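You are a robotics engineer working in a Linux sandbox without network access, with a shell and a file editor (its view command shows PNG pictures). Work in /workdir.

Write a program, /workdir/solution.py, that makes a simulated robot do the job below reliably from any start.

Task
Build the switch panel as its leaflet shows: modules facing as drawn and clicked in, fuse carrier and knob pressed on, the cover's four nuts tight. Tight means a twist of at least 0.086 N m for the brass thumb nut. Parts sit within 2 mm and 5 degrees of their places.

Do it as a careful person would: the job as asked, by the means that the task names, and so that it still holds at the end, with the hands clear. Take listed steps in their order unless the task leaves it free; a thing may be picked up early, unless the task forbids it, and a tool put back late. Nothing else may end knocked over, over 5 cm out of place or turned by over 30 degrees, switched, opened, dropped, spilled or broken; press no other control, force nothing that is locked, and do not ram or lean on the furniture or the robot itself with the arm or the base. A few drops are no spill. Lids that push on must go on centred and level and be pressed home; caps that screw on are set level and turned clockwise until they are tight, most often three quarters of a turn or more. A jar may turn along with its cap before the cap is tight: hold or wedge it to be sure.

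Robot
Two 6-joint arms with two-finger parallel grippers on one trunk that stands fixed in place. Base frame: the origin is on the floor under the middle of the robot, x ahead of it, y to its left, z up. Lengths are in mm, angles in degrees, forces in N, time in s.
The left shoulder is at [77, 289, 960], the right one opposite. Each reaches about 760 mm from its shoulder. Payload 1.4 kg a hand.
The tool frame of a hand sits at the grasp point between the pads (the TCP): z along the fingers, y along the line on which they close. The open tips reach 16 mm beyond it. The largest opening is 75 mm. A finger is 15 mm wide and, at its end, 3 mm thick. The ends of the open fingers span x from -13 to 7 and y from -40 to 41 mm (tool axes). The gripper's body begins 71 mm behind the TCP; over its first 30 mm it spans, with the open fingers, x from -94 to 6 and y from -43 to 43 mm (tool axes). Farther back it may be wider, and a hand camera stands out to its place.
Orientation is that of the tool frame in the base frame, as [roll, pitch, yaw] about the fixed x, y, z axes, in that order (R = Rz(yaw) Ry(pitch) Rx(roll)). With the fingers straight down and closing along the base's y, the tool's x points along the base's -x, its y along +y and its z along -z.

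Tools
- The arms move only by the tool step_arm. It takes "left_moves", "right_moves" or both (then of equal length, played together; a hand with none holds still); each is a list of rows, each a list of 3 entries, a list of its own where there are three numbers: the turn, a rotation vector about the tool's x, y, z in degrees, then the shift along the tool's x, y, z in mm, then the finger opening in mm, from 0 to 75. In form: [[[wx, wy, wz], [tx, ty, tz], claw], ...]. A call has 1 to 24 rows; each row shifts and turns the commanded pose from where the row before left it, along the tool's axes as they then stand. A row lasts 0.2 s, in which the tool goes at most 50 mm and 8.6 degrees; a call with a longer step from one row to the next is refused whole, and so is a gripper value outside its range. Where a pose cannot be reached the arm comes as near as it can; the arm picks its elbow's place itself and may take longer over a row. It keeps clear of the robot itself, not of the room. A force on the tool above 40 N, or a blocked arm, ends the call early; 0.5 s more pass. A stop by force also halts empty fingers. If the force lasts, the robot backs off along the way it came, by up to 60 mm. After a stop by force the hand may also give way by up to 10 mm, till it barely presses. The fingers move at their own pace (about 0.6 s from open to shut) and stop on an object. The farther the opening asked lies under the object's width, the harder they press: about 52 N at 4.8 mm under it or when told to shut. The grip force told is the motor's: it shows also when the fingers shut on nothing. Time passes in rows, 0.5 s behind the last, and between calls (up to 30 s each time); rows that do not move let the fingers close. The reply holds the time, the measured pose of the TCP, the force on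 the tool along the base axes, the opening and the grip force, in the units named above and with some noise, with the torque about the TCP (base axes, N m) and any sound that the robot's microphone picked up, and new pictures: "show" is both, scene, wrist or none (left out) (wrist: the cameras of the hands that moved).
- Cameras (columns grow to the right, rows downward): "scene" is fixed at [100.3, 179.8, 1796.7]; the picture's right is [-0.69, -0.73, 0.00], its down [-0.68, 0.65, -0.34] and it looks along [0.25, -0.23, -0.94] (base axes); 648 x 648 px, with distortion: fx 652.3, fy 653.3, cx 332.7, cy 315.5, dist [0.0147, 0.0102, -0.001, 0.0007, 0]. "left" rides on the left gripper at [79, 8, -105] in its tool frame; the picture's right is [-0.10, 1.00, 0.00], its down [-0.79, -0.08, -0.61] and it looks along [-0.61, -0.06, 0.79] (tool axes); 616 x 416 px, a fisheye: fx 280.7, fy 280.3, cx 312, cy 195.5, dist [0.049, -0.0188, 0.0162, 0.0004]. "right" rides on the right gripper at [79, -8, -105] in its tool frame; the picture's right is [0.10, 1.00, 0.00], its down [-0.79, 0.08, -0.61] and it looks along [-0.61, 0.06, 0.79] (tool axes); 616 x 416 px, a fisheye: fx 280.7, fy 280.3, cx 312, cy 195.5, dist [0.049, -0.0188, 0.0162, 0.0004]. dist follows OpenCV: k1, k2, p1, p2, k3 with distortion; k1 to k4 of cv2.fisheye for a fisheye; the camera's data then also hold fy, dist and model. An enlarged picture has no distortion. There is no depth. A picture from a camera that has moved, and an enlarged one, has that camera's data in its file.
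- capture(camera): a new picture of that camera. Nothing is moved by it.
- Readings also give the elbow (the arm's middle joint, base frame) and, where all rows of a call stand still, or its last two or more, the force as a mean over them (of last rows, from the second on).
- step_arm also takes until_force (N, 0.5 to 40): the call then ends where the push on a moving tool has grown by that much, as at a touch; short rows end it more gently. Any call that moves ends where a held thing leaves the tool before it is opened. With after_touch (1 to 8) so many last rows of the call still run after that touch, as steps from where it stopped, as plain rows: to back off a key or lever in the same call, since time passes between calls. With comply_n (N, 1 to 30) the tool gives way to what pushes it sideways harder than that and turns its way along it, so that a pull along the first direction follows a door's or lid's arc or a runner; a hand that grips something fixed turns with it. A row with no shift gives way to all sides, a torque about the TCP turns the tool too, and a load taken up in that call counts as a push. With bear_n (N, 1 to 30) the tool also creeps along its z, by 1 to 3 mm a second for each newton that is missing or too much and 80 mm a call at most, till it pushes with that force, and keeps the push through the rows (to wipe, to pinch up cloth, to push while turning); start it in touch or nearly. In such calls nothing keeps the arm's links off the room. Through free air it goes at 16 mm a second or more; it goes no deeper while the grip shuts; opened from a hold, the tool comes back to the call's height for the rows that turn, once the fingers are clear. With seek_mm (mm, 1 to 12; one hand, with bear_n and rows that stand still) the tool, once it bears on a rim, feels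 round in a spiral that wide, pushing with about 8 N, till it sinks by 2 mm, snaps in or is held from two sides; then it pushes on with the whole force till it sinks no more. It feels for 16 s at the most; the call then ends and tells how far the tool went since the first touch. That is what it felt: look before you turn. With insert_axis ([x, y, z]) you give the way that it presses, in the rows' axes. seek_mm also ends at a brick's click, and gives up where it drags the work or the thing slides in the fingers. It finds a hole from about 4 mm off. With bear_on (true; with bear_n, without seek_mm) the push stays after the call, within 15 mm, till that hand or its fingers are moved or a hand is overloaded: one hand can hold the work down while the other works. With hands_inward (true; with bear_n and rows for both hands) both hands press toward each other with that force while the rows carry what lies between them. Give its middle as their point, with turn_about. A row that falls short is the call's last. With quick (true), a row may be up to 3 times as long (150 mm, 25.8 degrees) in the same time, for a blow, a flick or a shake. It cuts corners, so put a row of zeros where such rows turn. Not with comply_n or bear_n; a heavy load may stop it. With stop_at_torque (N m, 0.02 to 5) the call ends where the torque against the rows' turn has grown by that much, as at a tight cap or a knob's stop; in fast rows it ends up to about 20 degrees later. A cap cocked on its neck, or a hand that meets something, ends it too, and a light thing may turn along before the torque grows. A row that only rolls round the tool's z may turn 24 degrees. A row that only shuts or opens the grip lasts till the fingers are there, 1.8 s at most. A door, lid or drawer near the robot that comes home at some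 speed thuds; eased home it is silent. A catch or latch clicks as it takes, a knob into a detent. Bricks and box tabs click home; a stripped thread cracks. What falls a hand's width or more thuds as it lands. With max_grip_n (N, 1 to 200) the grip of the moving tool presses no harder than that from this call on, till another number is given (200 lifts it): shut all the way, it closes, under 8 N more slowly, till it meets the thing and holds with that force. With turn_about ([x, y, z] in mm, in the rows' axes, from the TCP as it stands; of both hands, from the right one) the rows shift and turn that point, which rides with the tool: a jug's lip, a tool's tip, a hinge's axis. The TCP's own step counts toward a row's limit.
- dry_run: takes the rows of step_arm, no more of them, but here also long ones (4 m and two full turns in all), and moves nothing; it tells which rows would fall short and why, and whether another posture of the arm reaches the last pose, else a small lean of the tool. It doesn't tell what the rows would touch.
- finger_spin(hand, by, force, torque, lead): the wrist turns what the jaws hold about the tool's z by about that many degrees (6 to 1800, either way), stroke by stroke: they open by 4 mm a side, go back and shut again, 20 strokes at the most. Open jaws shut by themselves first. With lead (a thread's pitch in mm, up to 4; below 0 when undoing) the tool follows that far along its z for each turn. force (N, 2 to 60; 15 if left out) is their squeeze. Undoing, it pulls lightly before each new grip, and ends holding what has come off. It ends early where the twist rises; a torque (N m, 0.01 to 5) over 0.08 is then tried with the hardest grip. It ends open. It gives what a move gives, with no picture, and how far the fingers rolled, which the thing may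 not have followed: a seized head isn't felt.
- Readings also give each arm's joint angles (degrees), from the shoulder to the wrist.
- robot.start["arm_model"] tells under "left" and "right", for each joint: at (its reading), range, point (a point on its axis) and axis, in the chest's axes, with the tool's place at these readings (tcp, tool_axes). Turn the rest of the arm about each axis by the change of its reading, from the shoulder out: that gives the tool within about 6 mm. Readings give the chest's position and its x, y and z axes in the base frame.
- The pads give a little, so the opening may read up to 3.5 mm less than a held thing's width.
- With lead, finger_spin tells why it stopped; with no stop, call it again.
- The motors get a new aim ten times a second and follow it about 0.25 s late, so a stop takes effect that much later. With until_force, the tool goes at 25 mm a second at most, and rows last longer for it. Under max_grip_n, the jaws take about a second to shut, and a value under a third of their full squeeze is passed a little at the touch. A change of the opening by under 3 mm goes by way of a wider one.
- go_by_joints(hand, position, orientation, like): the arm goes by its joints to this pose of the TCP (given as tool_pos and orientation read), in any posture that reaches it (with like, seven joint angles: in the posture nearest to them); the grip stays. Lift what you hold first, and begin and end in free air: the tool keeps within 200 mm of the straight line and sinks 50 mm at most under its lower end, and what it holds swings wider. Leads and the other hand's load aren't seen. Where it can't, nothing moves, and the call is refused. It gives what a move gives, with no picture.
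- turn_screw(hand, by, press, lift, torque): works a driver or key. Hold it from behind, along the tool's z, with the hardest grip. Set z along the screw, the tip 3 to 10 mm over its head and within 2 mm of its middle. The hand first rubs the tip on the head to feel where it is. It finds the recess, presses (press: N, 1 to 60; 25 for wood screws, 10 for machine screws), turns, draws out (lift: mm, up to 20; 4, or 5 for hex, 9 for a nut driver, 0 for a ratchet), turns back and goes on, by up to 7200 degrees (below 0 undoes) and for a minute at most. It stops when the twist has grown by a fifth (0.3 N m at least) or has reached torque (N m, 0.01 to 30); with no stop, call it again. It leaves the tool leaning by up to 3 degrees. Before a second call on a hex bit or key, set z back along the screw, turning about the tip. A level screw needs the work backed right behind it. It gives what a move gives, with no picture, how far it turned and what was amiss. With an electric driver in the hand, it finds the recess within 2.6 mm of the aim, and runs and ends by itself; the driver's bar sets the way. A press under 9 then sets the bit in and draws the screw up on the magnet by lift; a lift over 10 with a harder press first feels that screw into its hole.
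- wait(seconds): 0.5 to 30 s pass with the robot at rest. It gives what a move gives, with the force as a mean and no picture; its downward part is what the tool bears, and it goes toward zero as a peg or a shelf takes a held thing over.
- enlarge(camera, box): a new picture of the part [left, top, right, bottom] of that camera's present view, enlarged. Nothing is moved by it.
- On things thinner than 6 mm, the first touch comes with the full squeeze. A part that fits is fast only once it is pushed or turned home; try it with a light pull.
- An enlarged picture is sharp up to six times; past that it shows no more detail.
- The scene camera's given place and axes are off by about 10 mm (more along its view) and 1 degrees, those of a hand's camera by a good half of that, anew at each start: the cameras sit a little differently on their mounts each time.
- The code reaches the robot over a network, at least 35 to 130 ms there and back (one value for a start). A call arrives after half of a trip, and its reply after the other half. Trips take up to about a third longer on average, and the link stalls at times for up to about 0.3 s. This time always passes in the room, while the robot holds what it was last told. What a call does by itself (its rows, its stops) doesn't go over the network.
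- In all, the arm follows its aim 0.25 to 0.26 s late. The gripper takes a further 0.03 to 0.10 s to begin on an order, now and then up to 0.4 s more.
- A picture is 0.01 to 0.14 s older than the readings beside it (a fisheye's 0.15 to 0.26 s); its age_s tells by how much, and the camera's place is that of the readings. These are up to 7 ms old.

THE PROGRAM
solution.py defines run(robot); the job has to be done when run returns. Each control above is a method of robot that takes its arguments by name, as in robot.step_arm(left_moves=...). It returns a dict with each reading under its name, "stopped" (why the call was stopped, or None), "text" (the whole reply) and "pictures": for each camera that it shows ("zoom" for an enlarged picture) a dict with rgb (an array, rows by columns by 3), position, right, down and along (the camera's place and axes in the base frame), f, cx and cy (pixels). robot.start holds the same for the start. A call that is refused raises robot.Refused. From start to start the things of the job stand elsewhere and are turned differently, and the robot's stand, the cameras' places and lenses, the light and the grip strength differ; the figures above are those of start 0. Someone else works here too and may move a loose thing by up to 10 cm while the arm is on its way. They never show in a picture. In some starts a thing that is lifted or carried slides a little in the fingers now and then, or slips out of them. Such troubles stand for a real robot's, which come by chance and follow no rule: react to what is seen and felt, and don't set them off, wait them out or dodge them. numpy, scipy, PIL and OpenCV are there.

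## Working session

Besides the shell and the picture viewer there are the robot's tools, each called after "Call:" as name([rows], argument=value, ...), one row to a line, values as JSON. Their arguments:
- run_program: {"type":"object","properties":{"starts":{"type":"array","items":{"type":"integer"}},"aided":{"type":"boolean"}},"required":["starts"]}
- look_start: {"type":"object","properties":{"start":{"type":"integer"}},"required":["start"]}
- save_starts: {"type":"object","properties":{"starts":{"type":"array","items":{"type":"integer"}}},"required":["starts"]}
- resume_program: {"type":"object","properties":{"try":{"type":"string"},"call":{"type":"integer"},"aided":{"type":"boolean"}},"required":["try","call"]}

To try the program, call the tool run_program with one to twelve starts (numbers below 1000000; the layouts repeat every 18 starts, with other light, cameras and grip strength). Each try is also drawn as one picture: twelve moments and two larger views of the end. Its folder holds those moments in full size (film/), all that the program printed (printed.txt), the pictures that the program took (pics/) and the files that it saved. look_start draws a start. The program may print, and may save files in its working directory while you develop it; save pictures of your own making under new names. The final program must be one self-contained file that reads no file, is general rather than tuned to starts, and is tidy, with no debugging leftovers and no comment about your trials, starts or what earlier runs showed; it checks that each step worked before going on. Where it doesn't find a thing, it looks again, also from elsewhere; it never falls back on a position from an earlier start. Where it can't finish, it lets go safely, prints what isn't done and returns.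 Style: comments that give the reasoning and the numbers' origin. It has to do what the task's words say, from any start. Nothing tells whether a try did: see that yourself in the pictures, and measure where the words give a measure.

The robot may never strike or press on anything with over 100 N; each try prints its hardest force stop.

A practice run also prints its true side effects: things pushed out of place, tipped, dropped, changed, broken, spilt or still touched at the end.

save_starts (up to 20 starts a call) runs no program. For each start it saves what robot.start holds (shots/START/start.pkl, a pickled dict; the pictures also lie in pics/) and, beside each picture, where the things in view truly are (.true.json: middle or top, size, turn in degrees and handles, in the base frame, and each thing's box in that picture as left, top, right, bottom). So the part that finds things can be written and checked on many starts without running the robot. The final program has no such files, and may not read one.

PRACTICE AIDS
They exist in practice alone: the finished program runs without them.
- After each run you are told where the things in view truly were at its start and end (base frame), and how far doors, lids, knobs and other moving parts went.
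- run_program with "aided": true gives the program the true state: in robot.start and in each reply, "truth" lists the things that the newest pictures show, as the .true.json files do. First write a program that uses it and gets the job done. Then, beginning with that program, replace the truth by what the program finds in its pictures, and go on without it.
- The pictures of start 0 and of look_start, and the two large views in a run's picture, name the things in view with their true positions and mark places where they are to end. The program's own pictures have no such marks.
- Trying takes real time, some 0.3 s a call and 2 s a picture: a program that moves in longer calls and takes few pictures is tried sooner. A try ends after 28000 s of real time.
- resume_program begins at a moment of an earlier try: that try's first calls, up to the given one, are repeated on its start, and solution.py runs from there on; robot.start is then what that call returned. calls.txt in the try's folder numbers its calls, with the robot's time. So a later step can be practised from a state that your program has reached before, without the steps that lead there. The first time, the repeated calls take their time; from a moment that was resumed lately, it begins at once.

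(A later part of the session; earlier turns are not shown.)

```bash
cd /workdir/dev; wc -l src/*.py; cat src/a_geom.py src/b_arm.py
```

```text
    81 src/a_geom.py
   198 src/b_arm.py
   202 src/c_vision.py
   230 src/d_models.py
   291 src/e_scene.py
   256 src/f_find.py
   195 src/g_plan.py
   237 src/g_take.py
   208 src/h_look.py
   212 src/i_handle.py
   209 src/j_job.py
  2319 total
import contextlib
import dataclasses
import functools
import itertools

import cv2
import numpy as np
from scipy.spatial import ConvexHull
from scipy.spatial.transform import Rotation

# ----------------------------------------------------------------------------------------------
# Poses (4 x 4 matrices; mm and degrees throughout)
# ----------------------------------------------------------------------------------------------

DOWN = np.diag([-1.0, 1.0, -1.0])  # the tool's axes with the fingers down, closing along y


def turn(axis, degrees):
    """Rotation about the axis 'x', 'y' or 'z'."""
    c, s = np.cos(np.radians(degrees)), np.sin(np.radians(degrees))
    return np.array({"x": [[1, 0, 0], [0, c, -s], [0, s, c]],
                     "y": [[c, 0, s], [0, 1, 0], [-s, 0, c]],
                     "z": [[c, -s, 0], [s, c, 0], [0, 0, 1]]}[axis])


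def rotvec(R):
    return np.degrees(cv2.Rodrigues(np.ascontiguousarray(R[:3, :3]))[0][:, 0])


def from_rotvec(w):
    return cv2.Rodrigues(np.radians(np.asarray(w, float)))[0]


def pose(R=None, p=(0, 0, 0)):
    T = np.eye(4)
    if R is not None:
        T[:3, :3] = R
    T[:3, 3] = p
    return T


def shift(x=0.0, y=0.0, z=0.0):
    return pose(p=(x, y, z))


def flat(x, y, z, yaw):
    """An upright pose."""
    return pose(turn("z", yaw), (x, y, z))


def inv(T):
    return pose(T[:3, :3].T, -T[:3, :3].T @ T[:3, 3])


def apply(T, points):
    return np.asarray(points, float) @ T[:3, :3].T + T[:3, 3]


def twist(T):
    """A pose as six numbers: shift, then rotation vector."""
    return np.r_[T[:3, 3], rotvec(T)]


def untwist(v):
    return pose(from_rotvec(v[3:]), v[:3])


def yaw_of(T):
    return np.degrees(np.arctan2(T[1, 0] - T[0, 1], T[0, 0] + T[1, 1]))


def tilt_of(T):
    return np.degrees(np.arccos(np.clip(T[2, 2], -1, 1)))


def wrap(angle, period=360.0):
    return (angle + period / 2) % period - period / 2


def unit(v):
    return v / (np.linalg.norm(v, axis=-1, keepdims=True) + 1e-12)
# ----------------------------------------------------------------------------------------------
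# The arms
# ----------------------------------------------------------------------------------------------

# Six joints (the readings' third angle is a dummy): shoulder turn, shoulder lift, elbow, wrist
# pitch, wrist swing, roll. Ranges and link lengths are those of robot.start["arm_model"].
JOINT_LOW = np.array([-148.0, -88, 20, -88, 2, -118])  # the elbow is kept short of straight (14)
JOINT_HIGH = np.array([173.0, 118, 175, 88, 178, 118])
UPPER_ARM, FOREARM, WRIST, HAND = 264.0, np.array([245.0, 0, 60]), 74.0, np.array([-44, 0, -166.3])
# How far a moving joint trails its aim (friction), and how far the link trails the motor (play).
FRICTION = np.array([0.4, 1.2, 0.7, 0.5, 0.6, 0.65])
PLAY = np.array([0.22, 0.0, 0.0, 0.5, 0.3, 0.85])
FULL_GRIP = 200  # as max_grip_n this lifts the limit
STIFFNESS = np.array([80.0, 80, 80, 10, 10, 10])  # N m a radian, from pressing on the table


def turns(axis, degrees):
    """Poses that turn about the axis 0, 1 or 2, for an array of angles."""
    a = np.radians(degrees)
    T = np.zeros(np.shape(a) + (4, 4))
    i, j = (axis + 1) % 3, (axis + 2) % 3
    T[..., axis, axis] = T[..., 3, 3] = 1
    T[..., i, i] = T[..., j, j] = np.cos(a)
    T[..., j, i] = np.sin(a)
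    T[..., i, j] = -T[..., j, i]
    return T


def links(sign, q):
    """Poses of elbow, wrist pitch, wrist swing and tool; sign is 1 for the right arm, -1 for the left."""
    q = np.moveaxis(np.asarray(q, float), -1, 0)
    upper = shift(60, -300 * sign, 960) @ turns(2, sign * q[0]) @ shift(20) @ turns(1, q[1])
    elbow = upper @ shift(z=UPPER_ARM) @ turns(1, q[2] - 90)
    pitch = elbow @ shift(*FOREARM) @ turns(1, q[3] - 90)
    swing = pitch @ shift(z=-WRIST) @ turns(0, -sign * (q[4] - 90))
    return elbow, pitch, swing, swing @ turns(2, -sign * q[5]) @ pose(DOWN, HAND)


def forward(sign, q):
    return links(sign, q)[-1]


def backward(sign, T):
    """Joint angles for tool poses; NaN where the arm is too short."""
    R = T[..., :3, :3] @ DOWN
    wrist = T[..., :3, 3] - R @ HAND - [60, -300 * sign, 960]
    azimuth = np.degrees(np.arctan2(wrist[..., 1], wrist[..., 0]))
    M = turns(2, -azimuth)[..., :3, :3] @ R
    pitch = np.arctan2(M[..., 0, 2], M[..., 2, 2])
    swing = np.degrees(np.arcsin(np.clip(M[..., 1, 2], -1, 1)))
    roll = np.degrees(np.arctan2(M[..., 1, 0], M[..., 1, 1]))
    out = np.hypot(wrist[..., 0], wrist[..., 1]) - 20 + WRIST * np.sin(pitch)
    up = wrist[..., 2] + WRIST * np.cos(pitch)
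    lower = np.linalg.norm(FOREARM)
    cos = (out ** 2 + up ** 2 - UPPER_ARM ** 2 - lower ** 2) / (2 * UPPER_ARM * lower)
    bend = np.arccos(np.where(np.abs(cos) < 1, cos, np.nan))
    lift = np.degrees(np.arctan2(out, up) - np.arctan2(lower * np.sin(bend), UPPER_ARM + lower * np.cos(bend)))
    elbow = np.degrees(bend + np.arctan2(FOREARM[2], FOREARM[0]))
    return np.stack([sign * azimuth, lift, elbow, np.degrees(pitch) - lift - elbow + 180,
                     90 + sign * swing, -sign * roll], -1)


def spare(q):
    """Degrees left to the nearest joint limit (negative beyond it)."""
    return np.nan_to_num(np.minimum(q - JOINT_LOW, JOINT_HIGH - q).min(-1), nan=-99.0)


def jacobian(sign, q):
    """Shift (mm) and turn (degrees) of the tool, in the base's axes, for a degree of each joint."""
    T = forward(sign, q + np.r_[np.zeros((1, 6)), 0.01 * np.eye(6)])
    S = T[1:, :3, :3] @ T[0, :3, :3].T
    return 100 * np.c_[T[1:, :3, 3] - T[0, :3, 3], np.degrees(S[:, [2, 0, 1], [1, 2, 0]])].T


class Trouble(Exception):
    """A step did not work out; the caller may try it again in another way."""


class NotFound(Trouble):
    """Something was looked for everywhere, from several sides."""


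class Arm:
    """Drives one arm in terms of its joint readings.

    The rows of step_arm add up on the commanded pose, so the joint angles of that pose (the aim)
    are kept here. A joint comes to rest short of its aim by its friction; that lag is learnt for
    both directions and added to the aim.
    """

    def __init__(self, robot, side):
        self.robot, self.side, self.sign = robot, side, 1 if side == "right" else -1
        self.note(robot.start)
        self.lose_step()
        self.claw = min(75.0, self.width)
        self.sense = np.zeros(6)  # at which end of its play each joint stands
        self.forget_lag()

    def forget_lag(self):
        self.lag, self.practised, self.tries = {1: FRICTION.copy(), -1: -FRICTION}, self.q, 0

    def note(self, reply):
        def reading(name):
            return np.array(reply[f"{self.side}_{name}"], float)

        self.reply, self.force, self.moment = reply, reading("wrist_force"), reading("moment")
        self.width, self.squeeze = float(reading("grip_width")), float(reading("grasp_force"))
        # The angles are rounded to 0.1 degrees; the tool's position tells them more finely.
        q = np.delete(reading("joint angles"), 2)
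        J = jacobian(self.sign, q)[:3]
        self.q = q + J.T @ np.linalg.solve(J @ J.T + 4 * np.eye(3), reading("tool_pos") - forward(self.sign, q)[:3, 3])

    def lose_step(self):
        """The commanded pose now lies somewhere near where the arm stands."""
        self.aim, self.goal, self.way, self.in_step = self.q.copy(), self.q.copy(), np.zeros(6), False

    def fall_in_step(self):
        """Make sure of the commanded pose; only go_by_joints sets it outright. For free air."""
        q = np.clip(self.aim, JOINT_LOW - [0, 0, 4, 0, 0, 0], JOINT_HIGH)
        T = forward(self.sign, q)
        with contextlib.suppress(self.robot.Refused):
            self.note(self.robot.go_by_joints(
                hand=self.side, position=T[:3, 3].tolist(), like=np.insert(q, 2, 0).tolist(),
                orientation=Rotation.from_matrix(T[:3, :3]).as_euler("xyz", degrees=True).tolist()))
            self.aim, self.in_step = q, True

    def play(self, aims, pace=1.0, **options):
        """Lead the aim through these joint angles; pace is the share of the longest row allowed."""
        steps, last = [], self.aim
        for aim in np.clip(aims, JOINT_LOW - [0, 0, 4, 0, 0, 0], JOINT_HIGH):
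            for count in itertools.count(1):
                between = np.linspace(last, aim, count + 1)
                T = forward(self.sign, between)
                rows = np.array([twist(inv(a) @ b) for a, b in zip(T, T[1:])])
                if (np.linalg.norm(rows.reshape(-1, 2, 3), axis=2) < pace * np.array([48, 8.3])).all():
                    break
            steps += zip(between[1:], rows)
            last = aim
        for first in range(0, len(steps), 24):
            part = steps[first:first + 24]
            rows = [[row[3:].tolist(), row[:3].tolist(), self.claw] for _, row in part]
            self.note(self.robot.step_arm(**{self.side + "_moves": rows}, **options, **({"quick": True} if pace > 1 else {})))
            self.aim = part[-1][0]
            if self.reply["stopped"]:
                self.lose_step()
                raise Trouble(f"the {self.side} arm was stopped: {self.reply['stopped']}")

    def lead(self):
        return np.where(self.way > 0, self.lag[1], self.lag[-1]) * np.abs(self.way)

    def behind(self):
        return (np.abs(self.q - self.goal) > FRICTION + 2.5).any()

    def follow(self, path, pace=1.0, **options):
        """Go through these joint readings, each joint aimed ahead by its lag."""
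        if np.isnan(path).any():
            raise Trouble(f"a path is out of the {self.side} arm's reach")
        aims = []
        for q in path:
            step = q - self.goal
            way = np.where(np.abs(step) > 0.06, np.sign(step), self.way)
            if (way != self.way).any():  # take up the friction first, so that all joints start together
                self.way = way
                aims.append(self.goal + self.lead())
            self.goal, self.sense = q, np.clip(self.sense + step / (PLAY + 0.1), -1, 1)
            aims.append(q + self.lead())
        self.play(aims + aims[-1:] * (2 if pace > 1 else 0), pace, **options)  # a quick move takes longer to settle
        if self.behind():  # so does the elbow near full stretch
            self.play(aims[-1:] * 4)
        # The robot does not follow toward its own body or past its reach, and forgets that part of the way.
        if self.behind():
            log("OUT OF STEP", self.q - self.goal, self.reply["text"][:300])  #DEV
            self.lose_step()
            raise Trouble(f"the {self.side} arm fell short")

    def learn(self):
        """After a free move: what the joints fell short by is added to their lag.

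        They stick and slip by some 0.2 degrees, so the more tries at one place, the less each counts.
        """
        self.tries = 1 + self.tries * (np.abs(self.goal - self.practised).max() < 5)
        self.practised = self.goal.copy()
        share = max(0.3, 1 / (0.35 + self.tries))
        lag = np.clip((self.lead() + share * (self.goal - self.q)) * self.way, -0.6, 2 * FRICTION + 1)
        for way in (1, -1):
            self.lag[way] = np.where(self.way == way, way * lag, self.lag[way])

    def push(self, force, rows=3):
        """Bear on what the tool touches with this force (N, base axes), by aiming the joints past it."""
        torque = jacobian(self.sign, self.q)[:3].T @ force * np.degrees(1e-3)
        self.way = np.where(np.abs(torque) > 0.1, np.sign(torque), self.way)
        with contextlib.suppress(Trouble):  # a joint that stays far behind its aim counts as blocked
            self.play(np.linspace(self.aim, self.goal + self.lead() + np.degrees(torque / STIFFNESS), rows + 1)[1:])

    def set_claw(self, opening, grip=FULL_GRIP):
        if abs(opening - self.claw) > 0.5 or opening == 0:
            self.claw = float(np.clip(opening, 0, 75))
            self.play([self.aim] * 2, max_grip_n=grip)
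```

```bash
cd /workdir/dev; cat src/i_handle.py
```

```text
# ----------------------------------------------------------------------------------------------
# Picking things up, setting them down, and fitting them
# ----------------------------------------------------------------------------------------------

@dataclasses.dataclass
class Fitting:
    """How a kind of thing goes into its seat. Heights are those of its foot over the seat."""
    hover: float  # it is aimed from here, clear of all that stands round the seat
    depth: float  # the hand is sent down to here
    entered: float  # below this it is in
    within: float  # how near the aim has to be: about half of what the lead-in forgives
    release: float = 0.0  # it may be let go this high
    rim: float = 0.0  # where a small part comes to stand if it misses
    force: float = 0.0  # a part that is a tight fit is pushed in with this
    top: float = FLANGE  # the height (over its foot) of the face that is pressed
    spread: tuple = (4, 4)  # the fingers' opening for that, along and across it, to spare marks and holes


MODULE = Fitting(37, 8, BODY - 3.5, 0.9, 13.5)
FITTINGS = {"fuse base": dataclasses.replace(MODULE, spread=(34, 12)),
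            "lamp": dataclasses.replace(MODULE, top=33),
            "rocker": dataclasses.replace(MODULE, top=33.2),
            "dimmer": dataclasses.replace(MODULE, spread=(24, 24)),
            "usb": dataclasses.replace(MODULE, spread=(24, 24)),
            "socket": dataclasses.replace(MODULE, spread=(30, 30)),
            # The fingertips come to rest on the modules, with the studs 2.5 mm into the cover's holes.
            "cover": Fitting(17, 6, 10.4, 1.0, 16, top=COVER_THICKNESS),
            "nut": Fitting(11, 2, 8, 0.6, rim=STUD_HEIGHT - COVER_THICKNESS),
            "knob": Fitting(13.5, 0, 6, 0.7, rim=10, force=8, top=15.2),
            "carrier": Fitting(13, 0, 5.5, 0.7, rim=9.5, force=12, top=22)}
# Where else to aim (mm ahead and aside) if a part does not go in; its lead-in forgives about 1.4 mm.
TRIES = [(0, 0), (1.5, 0), (-1.5, 0), (0, 1.5), (0, -1.5), (2.5, 1), (-2.5, -1), (2.5, -1), (-2.5, 1)]


class Handler(Lookout):
    def sight(self, hand, things, points, margin=20.0):
        """Put these things right from one close picture of the points."""
        if self.base in things and things[-1].kind == "nut":
            margin = 45  # at the cover's corners it takes the nearest modules to tell where the base is
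        view = self.look(hand, None if np.ptp(points, axis=0).max() > 200 else points, margin)
        for thing in things:
            if thing.parent is None and thing is not self.base and view.screened(thing):  # then its neighbours guide the hand
                if sum(view.track(other, 0.65) for other in self.scene.known if other is not thing and view.shows(other) > 0.3):
                    continue
            if thing.fallen:  # its edges tell its pose less well, so it must not have much say about the arm's
                self.scene.loosen(thing, (1.5, 1.5, 3, 3))
            if not view.track(thing):
                self.scene.loosen(thing, (4, 4, 6, 6) if thing.parent or thing.fallen else (4, 0, 0, 3))
                if not view.track(thing, 0.65):
                    raise Trouble(f"the {thing.kind} is not where it should be")

    def align(self, hand, goal, things, points, within, lever=0.0):
        """Lower the tool to the pose goal() till a picture shows that it stands there.

        Gives how much higher it stands than it should.
        """
        for attempt in range(6):
            hand.lower(goal(), within, lever)
            self.sight(hand, things, points())
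            miss, swing = hand.T[:3, 3] - goal()[:3, 3], np.radians(yaw_of(hand.T @ inv(goal())))
            log("align", miss, rotvec(hand.T[:3, :3] @ goal()[:3, :3].T), "short", hand.short)  #DEV
            if np.linalg.norm([*miss[:2], lever * swing]) < within * (1 + attempt / 4) and abs(miss[2]) < 3:
                return miss[2] - hand.short[2]
        raise Trouble(f"the {hand.side} hand does not come to rest where it should")

    def reach(self, hand, things, tool, opening):
        """Bring the open fingers round the last of the things; tool is their pose in its axes."""
        thing = things[-1]
        tips = apply(thing.T @ tool, [(x, y * opening / 2, FINGER_TIP) for x in (FINGER_SLICES[0][1], FINGER_FRONT) for y in (-1, 1)])
        closing = (thing.T @ tool)[:3, 1]
        # They wait just above the thing, and then come down square to the line along which they close.
        rise = unit(UP - closing * closing[2]) * (corners_of(thing)[:, 2].max() + 4 - tips[:, 2].min())
        hand.set_claw(opening)
        self.travel(hand, standoff(thing.T @ tool))
        self.scene.loosen(things[0], (1.5, 0, 0, 1.5))
        self.sight(hand, things, corners_of(thing), 35)
        high = self.align(hand, lambda: shift(*rise) @ thing.T @ tool, things, lambda: corners_of(thing), 2.5)
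        hand.slide(-rise - high * UP)

    def shut(self, hand, thing, width, grip=FULL_GRIP):
        hand.set_claw(0, grip)
        if abs(hand.width + 1 - width) > 3:  # the pads give by about a millimetre
            raise Trouble(f"the fingers did not close on the {thing.kind}")

    def pick(self, move):
        hand, thing = move.hand, move.thing
        self.reach(hand, [thing], move.reach, move.opening)
        if not np.allclose(move.reach, move.grasp):  # a quick grip can flick a thing that stands askew away
            hand.set_claw(0, 7)
            hand.play([hand.aim] * 6)
            log("gentle", hand.width, hand.squeeze)  #DEV
        self.shut(hand, thing, move.width)
        log("shut", hand.width, hand.squeeze, hand.short)  #DEV
        thing.origin = thing.T if thing.parent is None else thing.origin
        self.scene.put(thing, thing.T @ move.reach @ inv(move.grasp), hand, (1.5, 1, 2, 3))
        hand.slide((0, 0, 30))
        self.sight(hand, [thing], corners_of(thing))
        log("held", twist(move.grasp @ thing.local))  #DEV

    def let_go(self, hand, parent, spread):
        thing = self.scene.held(hand)
        hand.set_claw(hand.width + 1 + (LOOSE / 2 if thing is self.cover else LOOSE))  # the rockers' keys are near
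        self.scene.put(thing, thing.T, parent, spread)
        hand.slide((0, 0, 38 if thing.fallen else 24))

    def set_down(self, hand, T):
        """Put the held thing on the table at the pose T."""
        thing = self.scene.held(hand)
        self.travel(hand, standoff(T @ inv(thing.local)))
        self.scene.loosen(thing, (0.3, 0.3, 0.5, 0.5))
        self.bearings(self.look(hand))
        if T is not thing.origin and self.room.bare_round(T[:3, 3]) < 18:
            raise Trouble(f"the place for the {thing.kind} is not free")
        with contextlib.suppress(Trouble):  # however it sits in the fingers, it is better off on the table
            self.sight(hand, [thing], corners_of(thing))
        thing.moves += 1
        hand.lower(shift(z=12) @ T @ inv(thing.local), 3)
        with contextlib.suppress(Trouble):
            hand.slide((0, 0, -15))  # the arm is so soft that 3 mm too far make only 2 N
        self.let_go(hand, None, (0, 0, 0, 0))
        if not thing.fallen:
            self.scene.put(thing, flat(*T[:3, 3], yaw_of(T)), None, (4, 0.1, 0.1, 4))
            with contextlib.suppress(Trouble):
                return self.sight(hand, [thing], corners_of(thing))
        self.scene.lose(thing)  # it may have rocked or rolled on, and a fallen one's marks have not been seen yet

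    def bring(self, hand, seat, fitting):
        """Hold a thing over its seat on the base; gives its height over the seat."""
        thing = self.scene.held(hand)

        def goal():
            return shift(z=fitting.hover) @ self.base.T @ seat @ inv(thing.local)

        def points():
            self.scene.loosen(thing, (0.2, 0.2, 0.3, 0.3))
            return np.r_[corners_of(thing), corners_of(thing, self.base.T @ seat)]

        lever = 0.8 * thing.model.radius if SYMMETRY[thing.kind] else 0
        return fitting.hover + self.align(hand, goal, [self.base, thing], points, fitting.within, lever)

    def offset(self, hand, thing, seat):
        """Where a picture shows a thing to be, in the axes of its seat."""
        self.scene.loosen(thing, (0.4, 1, 1, 1))
        self.scene.loosen(self.base, (0.5, 0, 0, 0.2))
        self.sight(hand, [self.base, thing], corners_of(thing), 25)
        log("offset", twist(inv(self.base.T @ seat) @ thing.T), "short", hand.short, hand.force, *truth_off(self, thing, seat))  #DEV
        return inv(self.base.T @ seat) @ thing.T

    def set_in(self, hand, seat):
        """Lower the held thing into its seat and let it go there."""
        thing = self.scene.held(hand)
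        fitting, aim = FITTINGS[thing.kind], seat
        self.travel(hand, shift(z=fitting.hover + 20) @ self.base.T @ seat @ inv(thing.local))
        self.scene.loosen(thing, (0.5, 0.5, 1, 1))
        view = self.look(hand)
        self.bearings(view)
        view.track(thing)
        # A picture tells a small part's distance only to a few millimetres. Once the part stands on
        # the rim its height is known, and that settles it. A nut sinks so little that only the joints
        # can tell, and only by comparison, so it is first stood on its stud's top on purpose.
        nut, highest = thing.kind == "nut", -np.inf
        for ahead, aside in [(0, 4.5)] * nut + [(0, 0)] + TRIES[:9 if nut else 4]:
            axes = unit((inv(self.base.T @ aim) @ hand.T)[:2, :2].T)
            hand.slide((0, 0, fitting.depth - self.bring(hand, aim @ shift(*[ahead, aside] @ axes), fitting)))
            if fitting.force:
                hand.push(-fitting.force * UP)
                hand.push(0 * UP)
            place, height = self.offset(hand, thing, aim)[:3, 3], (forward(hand.sign, hand.q) @ [0, 0, 10, 1])[2]
            highest = max(highest, height)
            log("  sunk", round(highest - height, 1))  #DEV
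            if place[2] < fitting.entered and (not nut or height < highest - 1.6):
                thing.seat = seat
                return
            if fitting.rim:
                ray = place - apply(inv(self.base.T @ aim), (hand.T @ hand.eye)[:3, 3])
                aim = aim @ shift(*ray / ray[2] * np.clip(place[2] - fitting.rim, -3, 3))
            hand.slide((0, 0, fitting.hover - fitting.depth))
        raise Trouble(f"the {thing.kind} does not go in")

    def seated(self, hand, thing):
        """Where a thing that is in its seat stands. The seat holds it sideways, so only its height is sought."""
        self.scene.put(thing, self.base.T @ thing.seat, self.base, (0.3, 4, 1.5, 1))
        return self.offset(hand, thing, thing.seat)

    def press(self, hand, thing):
        """Press a thing home with the fingertips; the cover needs that only if it hangs."""
        fitting, R = FITTINGS[thing.kind], hand.T[:3, :3]
        across = abs((R.T @ thing.T[:3, 0])[1]) > 0.7
        off = self.seated(hand, thing) if thing is self.cover else self.offset(hand, thing, thing.seat)
        # A catch takes at about 15 N, and the last millimetre is too little to be seen for certain.
        # So a thing counts as home only after a press that found it nearly there.
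        firm = thing is self.cover
        for attempt, force in enumerate((18, 18, 20, 24, 24, 0)):
            tops = corners_of(thing, off)[:, 2] - corners_of(thing, np.eye(4))[:, 2]
            if firm and off[2, 3] < 1.5 and tops.max() < 2.5:
                return
            if not force:
                break
            firm = firm or off[2, 3] < 4.5
            # A thing that stands cocked is pressed on its high side.
            cocked = attempt > 0 and np.ptp(tops) > 2
            spot = corners_of(thing, np.eye(4))[tops.argmax(), :2] * [0.3, 0.65] * cocked
            if thing is self.cover:
                spot = np.sign(off[2, :2] + 1e-9) * [118, 40]
            hand.set_claw(4 if cocked else fitting.spread[int(across)])
            high = self.align(hand, lambda: tip_pose(R, *apply(thing.T, (*spot, fitting.top + 7))), [self.base, thing], lambda: corners_of(thing), 2.5)
            hand.slide((0, 0, -7 - high - (inv(self.base.T @ thing.seat) @ thing.T)[2, 3]))
            hand.push(-force * UP)
            hand.push(0 * UP)
            hand.slide((0, 0, 22))
            off = self.seated(hand, thing)
        raise Trouble(f"the {thing.kind} does not go home")
```

```bash
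cd /workdir/dev; cat src/j_job.py
```

```text
# ----------------------------------------------------------------------------------------------
# The job
# ----------------------------------------------------------------------------------------------

# A nut that is set on its stud stands 5 mm over the cover, and comes down 0.8 mm with each turn (M5).
THREAD, LEAD = 5.0, 0.8
# Under this grip a nut follows the fingers while it runs free, and slips at about 0.2 N m.
SPIN_GRIP = 30
# The task asks for 0.086 N m. The joints' friction shows in the reading with up to 0.1 N m.
TIGHT = 0.3

STEPS = ([(kind, shift(x, y, DECK - BODY)) for kind, x, y in LEAFLET] + [("cover", shift(z=DECK))]
         + [("nut", shift(x, y, DECK + COVER_THICKNESS)) for x, y in STUDS]
         + [("knob", shift(3 * PITCH, ROW, DECK + 10)), ("carrier", shift(-3.5 * PITCH, ROW, DECK + 0.5))])


class Job(Handler):
    def survey(self):
        if not self.base.known:
            self.calibrate()
        with contextlib.suppress(Trouble):  # what is still missing is looked for again when its turn comes
            self.search(self.scene.things)

    def at_hand(self, kind):
        """The things of this kind to choose from; one that has gone astray is found and dealt with first."""
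        things = [thing for thing in self.scene.things if thing.kind == kind]
        lost = [thing for thing in things if thing.lost and not thing.known]
        if lost or not any(thing.known for thing in things):
            self.search(lost or things[:1])
        known = [thing for thing in things if thing.known]
        return [thing for thing in known if thing.fallen or thing.T[2, 3] > TABLE + 5][:1] or known

    def fetch(self, kind, seat):
        """Get a thing of this kind into a hand that can bring it to the seat; gives hand and seat."""
        for _ in range(8):
            things = self.at_hand(kind)
            if things[0].fallen:
                move, direct = self.planner.plan_righting(things[0]), False
            else:
                move, direct = self.planner.plan(things, self.base.T @ seat, FITTINGS[kind].release)
            log("PLAN", kind, move.hand.side, round(move.cost, 1), "lean", round(tilt_of(move.thing.T @ move.reach @ pose(DOWN))), round(tilt_of(move.target @ move.grasp @ pose(DOWN))), "odd" + str(twist(move.reach @ inv(move.grasp))[3:].round()) if not np.allclose(move.reach, move.grasp) else "", f"tilt {tilt_of(move.thing.T):.0f}>{tilt_of(move.target):.0f}" * int(move.thing.fallen), move.thing.T[:2, 3].round(), "" if direct else move.target[:2, 3].round())  #DEV
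            seat_turned, self.busy = inv(self.base.T) @ move.target, move.thing
            self.pick(move)
            if direct:
                return move.hand, seat_turned
            self.set_down(move.hand, move.target)
        raise Trouble(f"no hand can bring the {kind} to its place")

    def fit(self, kind, seat):
        """Put a thing of this kind in its seat and make it fast there; goes on from an earlier attempt."""
        thing = next((thing for thing in self.scene.known if thing.kind == kind and thing.parent is self.base), None)
        if thing is None:
            hand, seat = self.fetch(kind, seat)
            thing = self.scene.held(hand)
            self.set_in(hand, seat)
            if kind == "nut":  # a first turn lets the thread take, so that the nut stays when it is let go
                self.stroke(hand, self.base.T @ seat @ shift(z=THREAD - 1), inv(self.base.T @ seat @ shift(z=THREAD)) @ hand.T, 0, 30)
            self.let_go(hand, self.base, (0.5, 5, 2, 1))
        elif kind != "nut":
            hand, grasp, _ = self.planner.at_seat(thing)
            self.travel(hand, standoff(self.base.T @ thing.seat @ grasp))
            self.bearings(self.look(hand))
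        if kind == "nut":
            self.screw_down(thing)
        else:
            self.press(hand, thing)
        if thing is self.cover:  # it has a millimetre of play on the studs
            thing.seat = flat(*thing.local[:2, 3], DECK, yaw_of(thing.local))
            thing.model.edges["rim_step"][:] = ANY  # its edges now show against all sorts of things
        self.scene.fix(thing, thing.seat)
        self.base.looks = "filled base" if self.cover in self.scene.things else "panel"

    def stroke(self, hand, T, grasp, start, end, pace=1.0, **options):
        """Turn the tool clockwise about a nut at pose T, from one angle to another."""
        angles = np.linspace(start, end, 2 + int(abs(end - start) / (7.5 * pace)))
        hand.follow([hand.reading(T @ flat(0, 0, 0, -angle) @ grasp) for angle in angles], pace, **options)

    def screw_down(self, nut):
        """Turn a nut stroke by stroke till it is down and tight, with a look before each new grip."""
        def place():
            return self.base.T @ nut.seat @ shift(z=max(0.0, THREAD - LEAD * nut.turned / 360))

        def angle_now():
            return stroke / 2 - wrap(yaw_of(inv(place()) @ hand.T @ inv(grasp)) + stroke / 2)

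        hand, grasp, stroke = self.planner.at_seat(nut)
        log("SCREW", hand.side, "lean", round(tilt_of(grasp @ pose(DOWN))), stroke)  #DEV
        width = GRIPS["nut"][1]
        self.scene.put(nut, place(), self.base, (0.15, 0.7, 0.1, 0.1))
        self.reach(hand, [self.base, nut], grasp, opening_for(width))
        while nut.turned < 1.6 * 360 * THREAD / LEAD:
            hand.follow([hand.reading(place() @ grasp)])
            self.shut(hand, nut, width, SPIN_GRIP)
            first, tight = angle_now(), False
            if nut.turned + stroke < 0.85 * 360 * THREAD / LEAD:
                self.stroke(hand, place(), grasp, 0, stroke)
            else:
                tight = self.tighten(hand, place(), grasp, stroke)
            last, moment = angle_now(), hand.moment
            nut.turned += last - first
            hand.set_claw(opening_for(width))
            if tight:
                return hand.slide((0, 0, 24))
            self.stroke(hand, place(), grasp, last, 0, 2.0)
            hand.fall_in_step()
            self.scene.put(nut, place(), self.base, (0.15, 0.7, 0.1, 0.1))
            self.scene.loosen(self.base, (0.5, 0, 0, 0.2))
            self.sight(hand, [self.base, nut], corners_of(nut))
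            log("stroke", round(nut.turned), round(last - first), "m", moment, "h", (inv(nut.seat) @ nut.local)[:3, 3], "miss", apply(inv(place() @ grasp), hand.T[:3, 3]), *truth_off(self, nut, nut.seat))  #DEV
        raise Trouble("the nut does not get tight")

    def tighten(self, hand, T, grasp, stroke):
        """A stroke in short steps, feeling the twist after each; tells whether the nut got tight."""
        angle, step, grip = 0, 12, SPIN_GRIP
        while angle < stroke:
            self.stroke(hand, T, grasp, angle, min(stroke, angle + step), max_grip_n=grip)
            angle += step
            log("  twist", angle, hand.moment, hand.width)  #DEV
            if hand.moment[2] > TIGHT and grip == FULL_GRIP:
                return True
            if hand.moment[2] > TIGHT / 2.3:
                step, grip = 3, FULL_GRIP
        return False

    def put_back(self, hand):
        """Stand the held thing where it came from, or at the free spot that suits the grasp best."""
        thing = self.scene.held(hand)
        spots = [] if thing is self.cover else self.planner.free_spots(thing)
        places = [thing.origin] + [flat(*spot, yaw) for spot in spots for yaw in range(0, 360, 30)]
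        tools = np.array(places) @ inv(thing.local)
        cost = self.planner.costs(hand, [tools, standoff(tools)], hand.width + LOOSE, self.planner.obstacles(hand))
        self.set_down(hand, places[cost.argmin()])

    def recover(self):
        """After some trouble: hands free and clear, and a fresh look at the thing in question."""
        for hand in self.scene.hands:
            if hand in self.parked:
                continue
            self.planner.mishaps.append(hand.T)
            hand.forget_lag()
            thing = self.scene.held(hand)
            if thing is not None and hand.width < 0.6 * min(size for size in GRIPS[thing.kind][1:] if size):
                self.scene.lose(thing)
            elif thing is not None and thing.kind == "nut" and thing.seat is not None:
                self.scene.put(thing, thing.T, self.base, (0.5, 2, 1, 1))
            if not hand.in_step:
                hand.fall_in_step()
            if self.scene.held(hand) is None and hand.claw == 0:
                hand.set_claw(hand.width + 1 + LOOSE)
            with contextlib.suppress(Trouble):
                hand.slide((0, 0, 35))
            if self.scene.held(hand) is not None:
                self.put_back(hand)
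        if self.busy is not None and self.busy.known:
            self.check_on(self.busy)

    def check_on(self, thing):
        """Look at a thing from above; it has to be sought anew if it is not where it was, or not in its seat."""
        hand = self.nearer(thing.T[:3, 3])[0]
        hand.set_claw(75)
        view = self.look_at(hand, thing.T[:3, 3])
        if view is not None:
            self.bearings(view)
        if thing.parent is None:
            there = view is not None and thing.known and not thing.fallen and view.track(thing, 0.7)
            there = there and (thing is self.cover or self.look(hand, corners_of(thing)).track(thing, 0.7))
        else:
            there = view is None or thing.turned > 360  # the thread holds a nut that is a turn down
            with contextlib.suppress(Trouble):
                off = np.eye(4) if there else self.seated(hand, thing)
                there = np.linalg.norm(apply(off, UP * 10)[:2]) < 4 and tilt_of(off) < 20
        if not there:
            self.scene.lose(thing)

    def attempt(self, step, *arguments):
        """Do a step, putting things right and trying again if it goes wrong; tells whether it is done."""
        self.planner.mishaps, self.busy = [], None
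        for attempt in range(8):
            try:
                if attempt:
                    self.recover()
                step(*arguments)
                return True
            except (Trouble, self.robot.Refused) as trouble:
                print(f"Trouble: {trouble}")
                log("TROUBLE", trouble, [frame.name for frame in traceback.extract_tb(trouble.__traceback__)][1:])  #DEV
                checkpoint(self)  #DEV
                if isinstance(trouble, NotFound):
                    break
        return False

    def finish(self):
        """Put down what is held and take the hands away."""
        for _ in range(3):
            with contextlib.suppress(Trouble, self.robot.Refused):
                if any(self.scene.held(hand) for hand in self.scene.hands):
                    self.recover()
                for hand in self.scene.hands:
                    self.park(hand)
                return


def run(robot):
    job, left = Job(robot), list(STEPS)
    if job.attempt(job.survey):
        while left and job.attempt(job.fit, *left[0]):
            left.pop(0)
    job.finish()
    print("Not fitted: " + ", ".join(kind for kind, _ in left) if left else "The panel is built.")
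```

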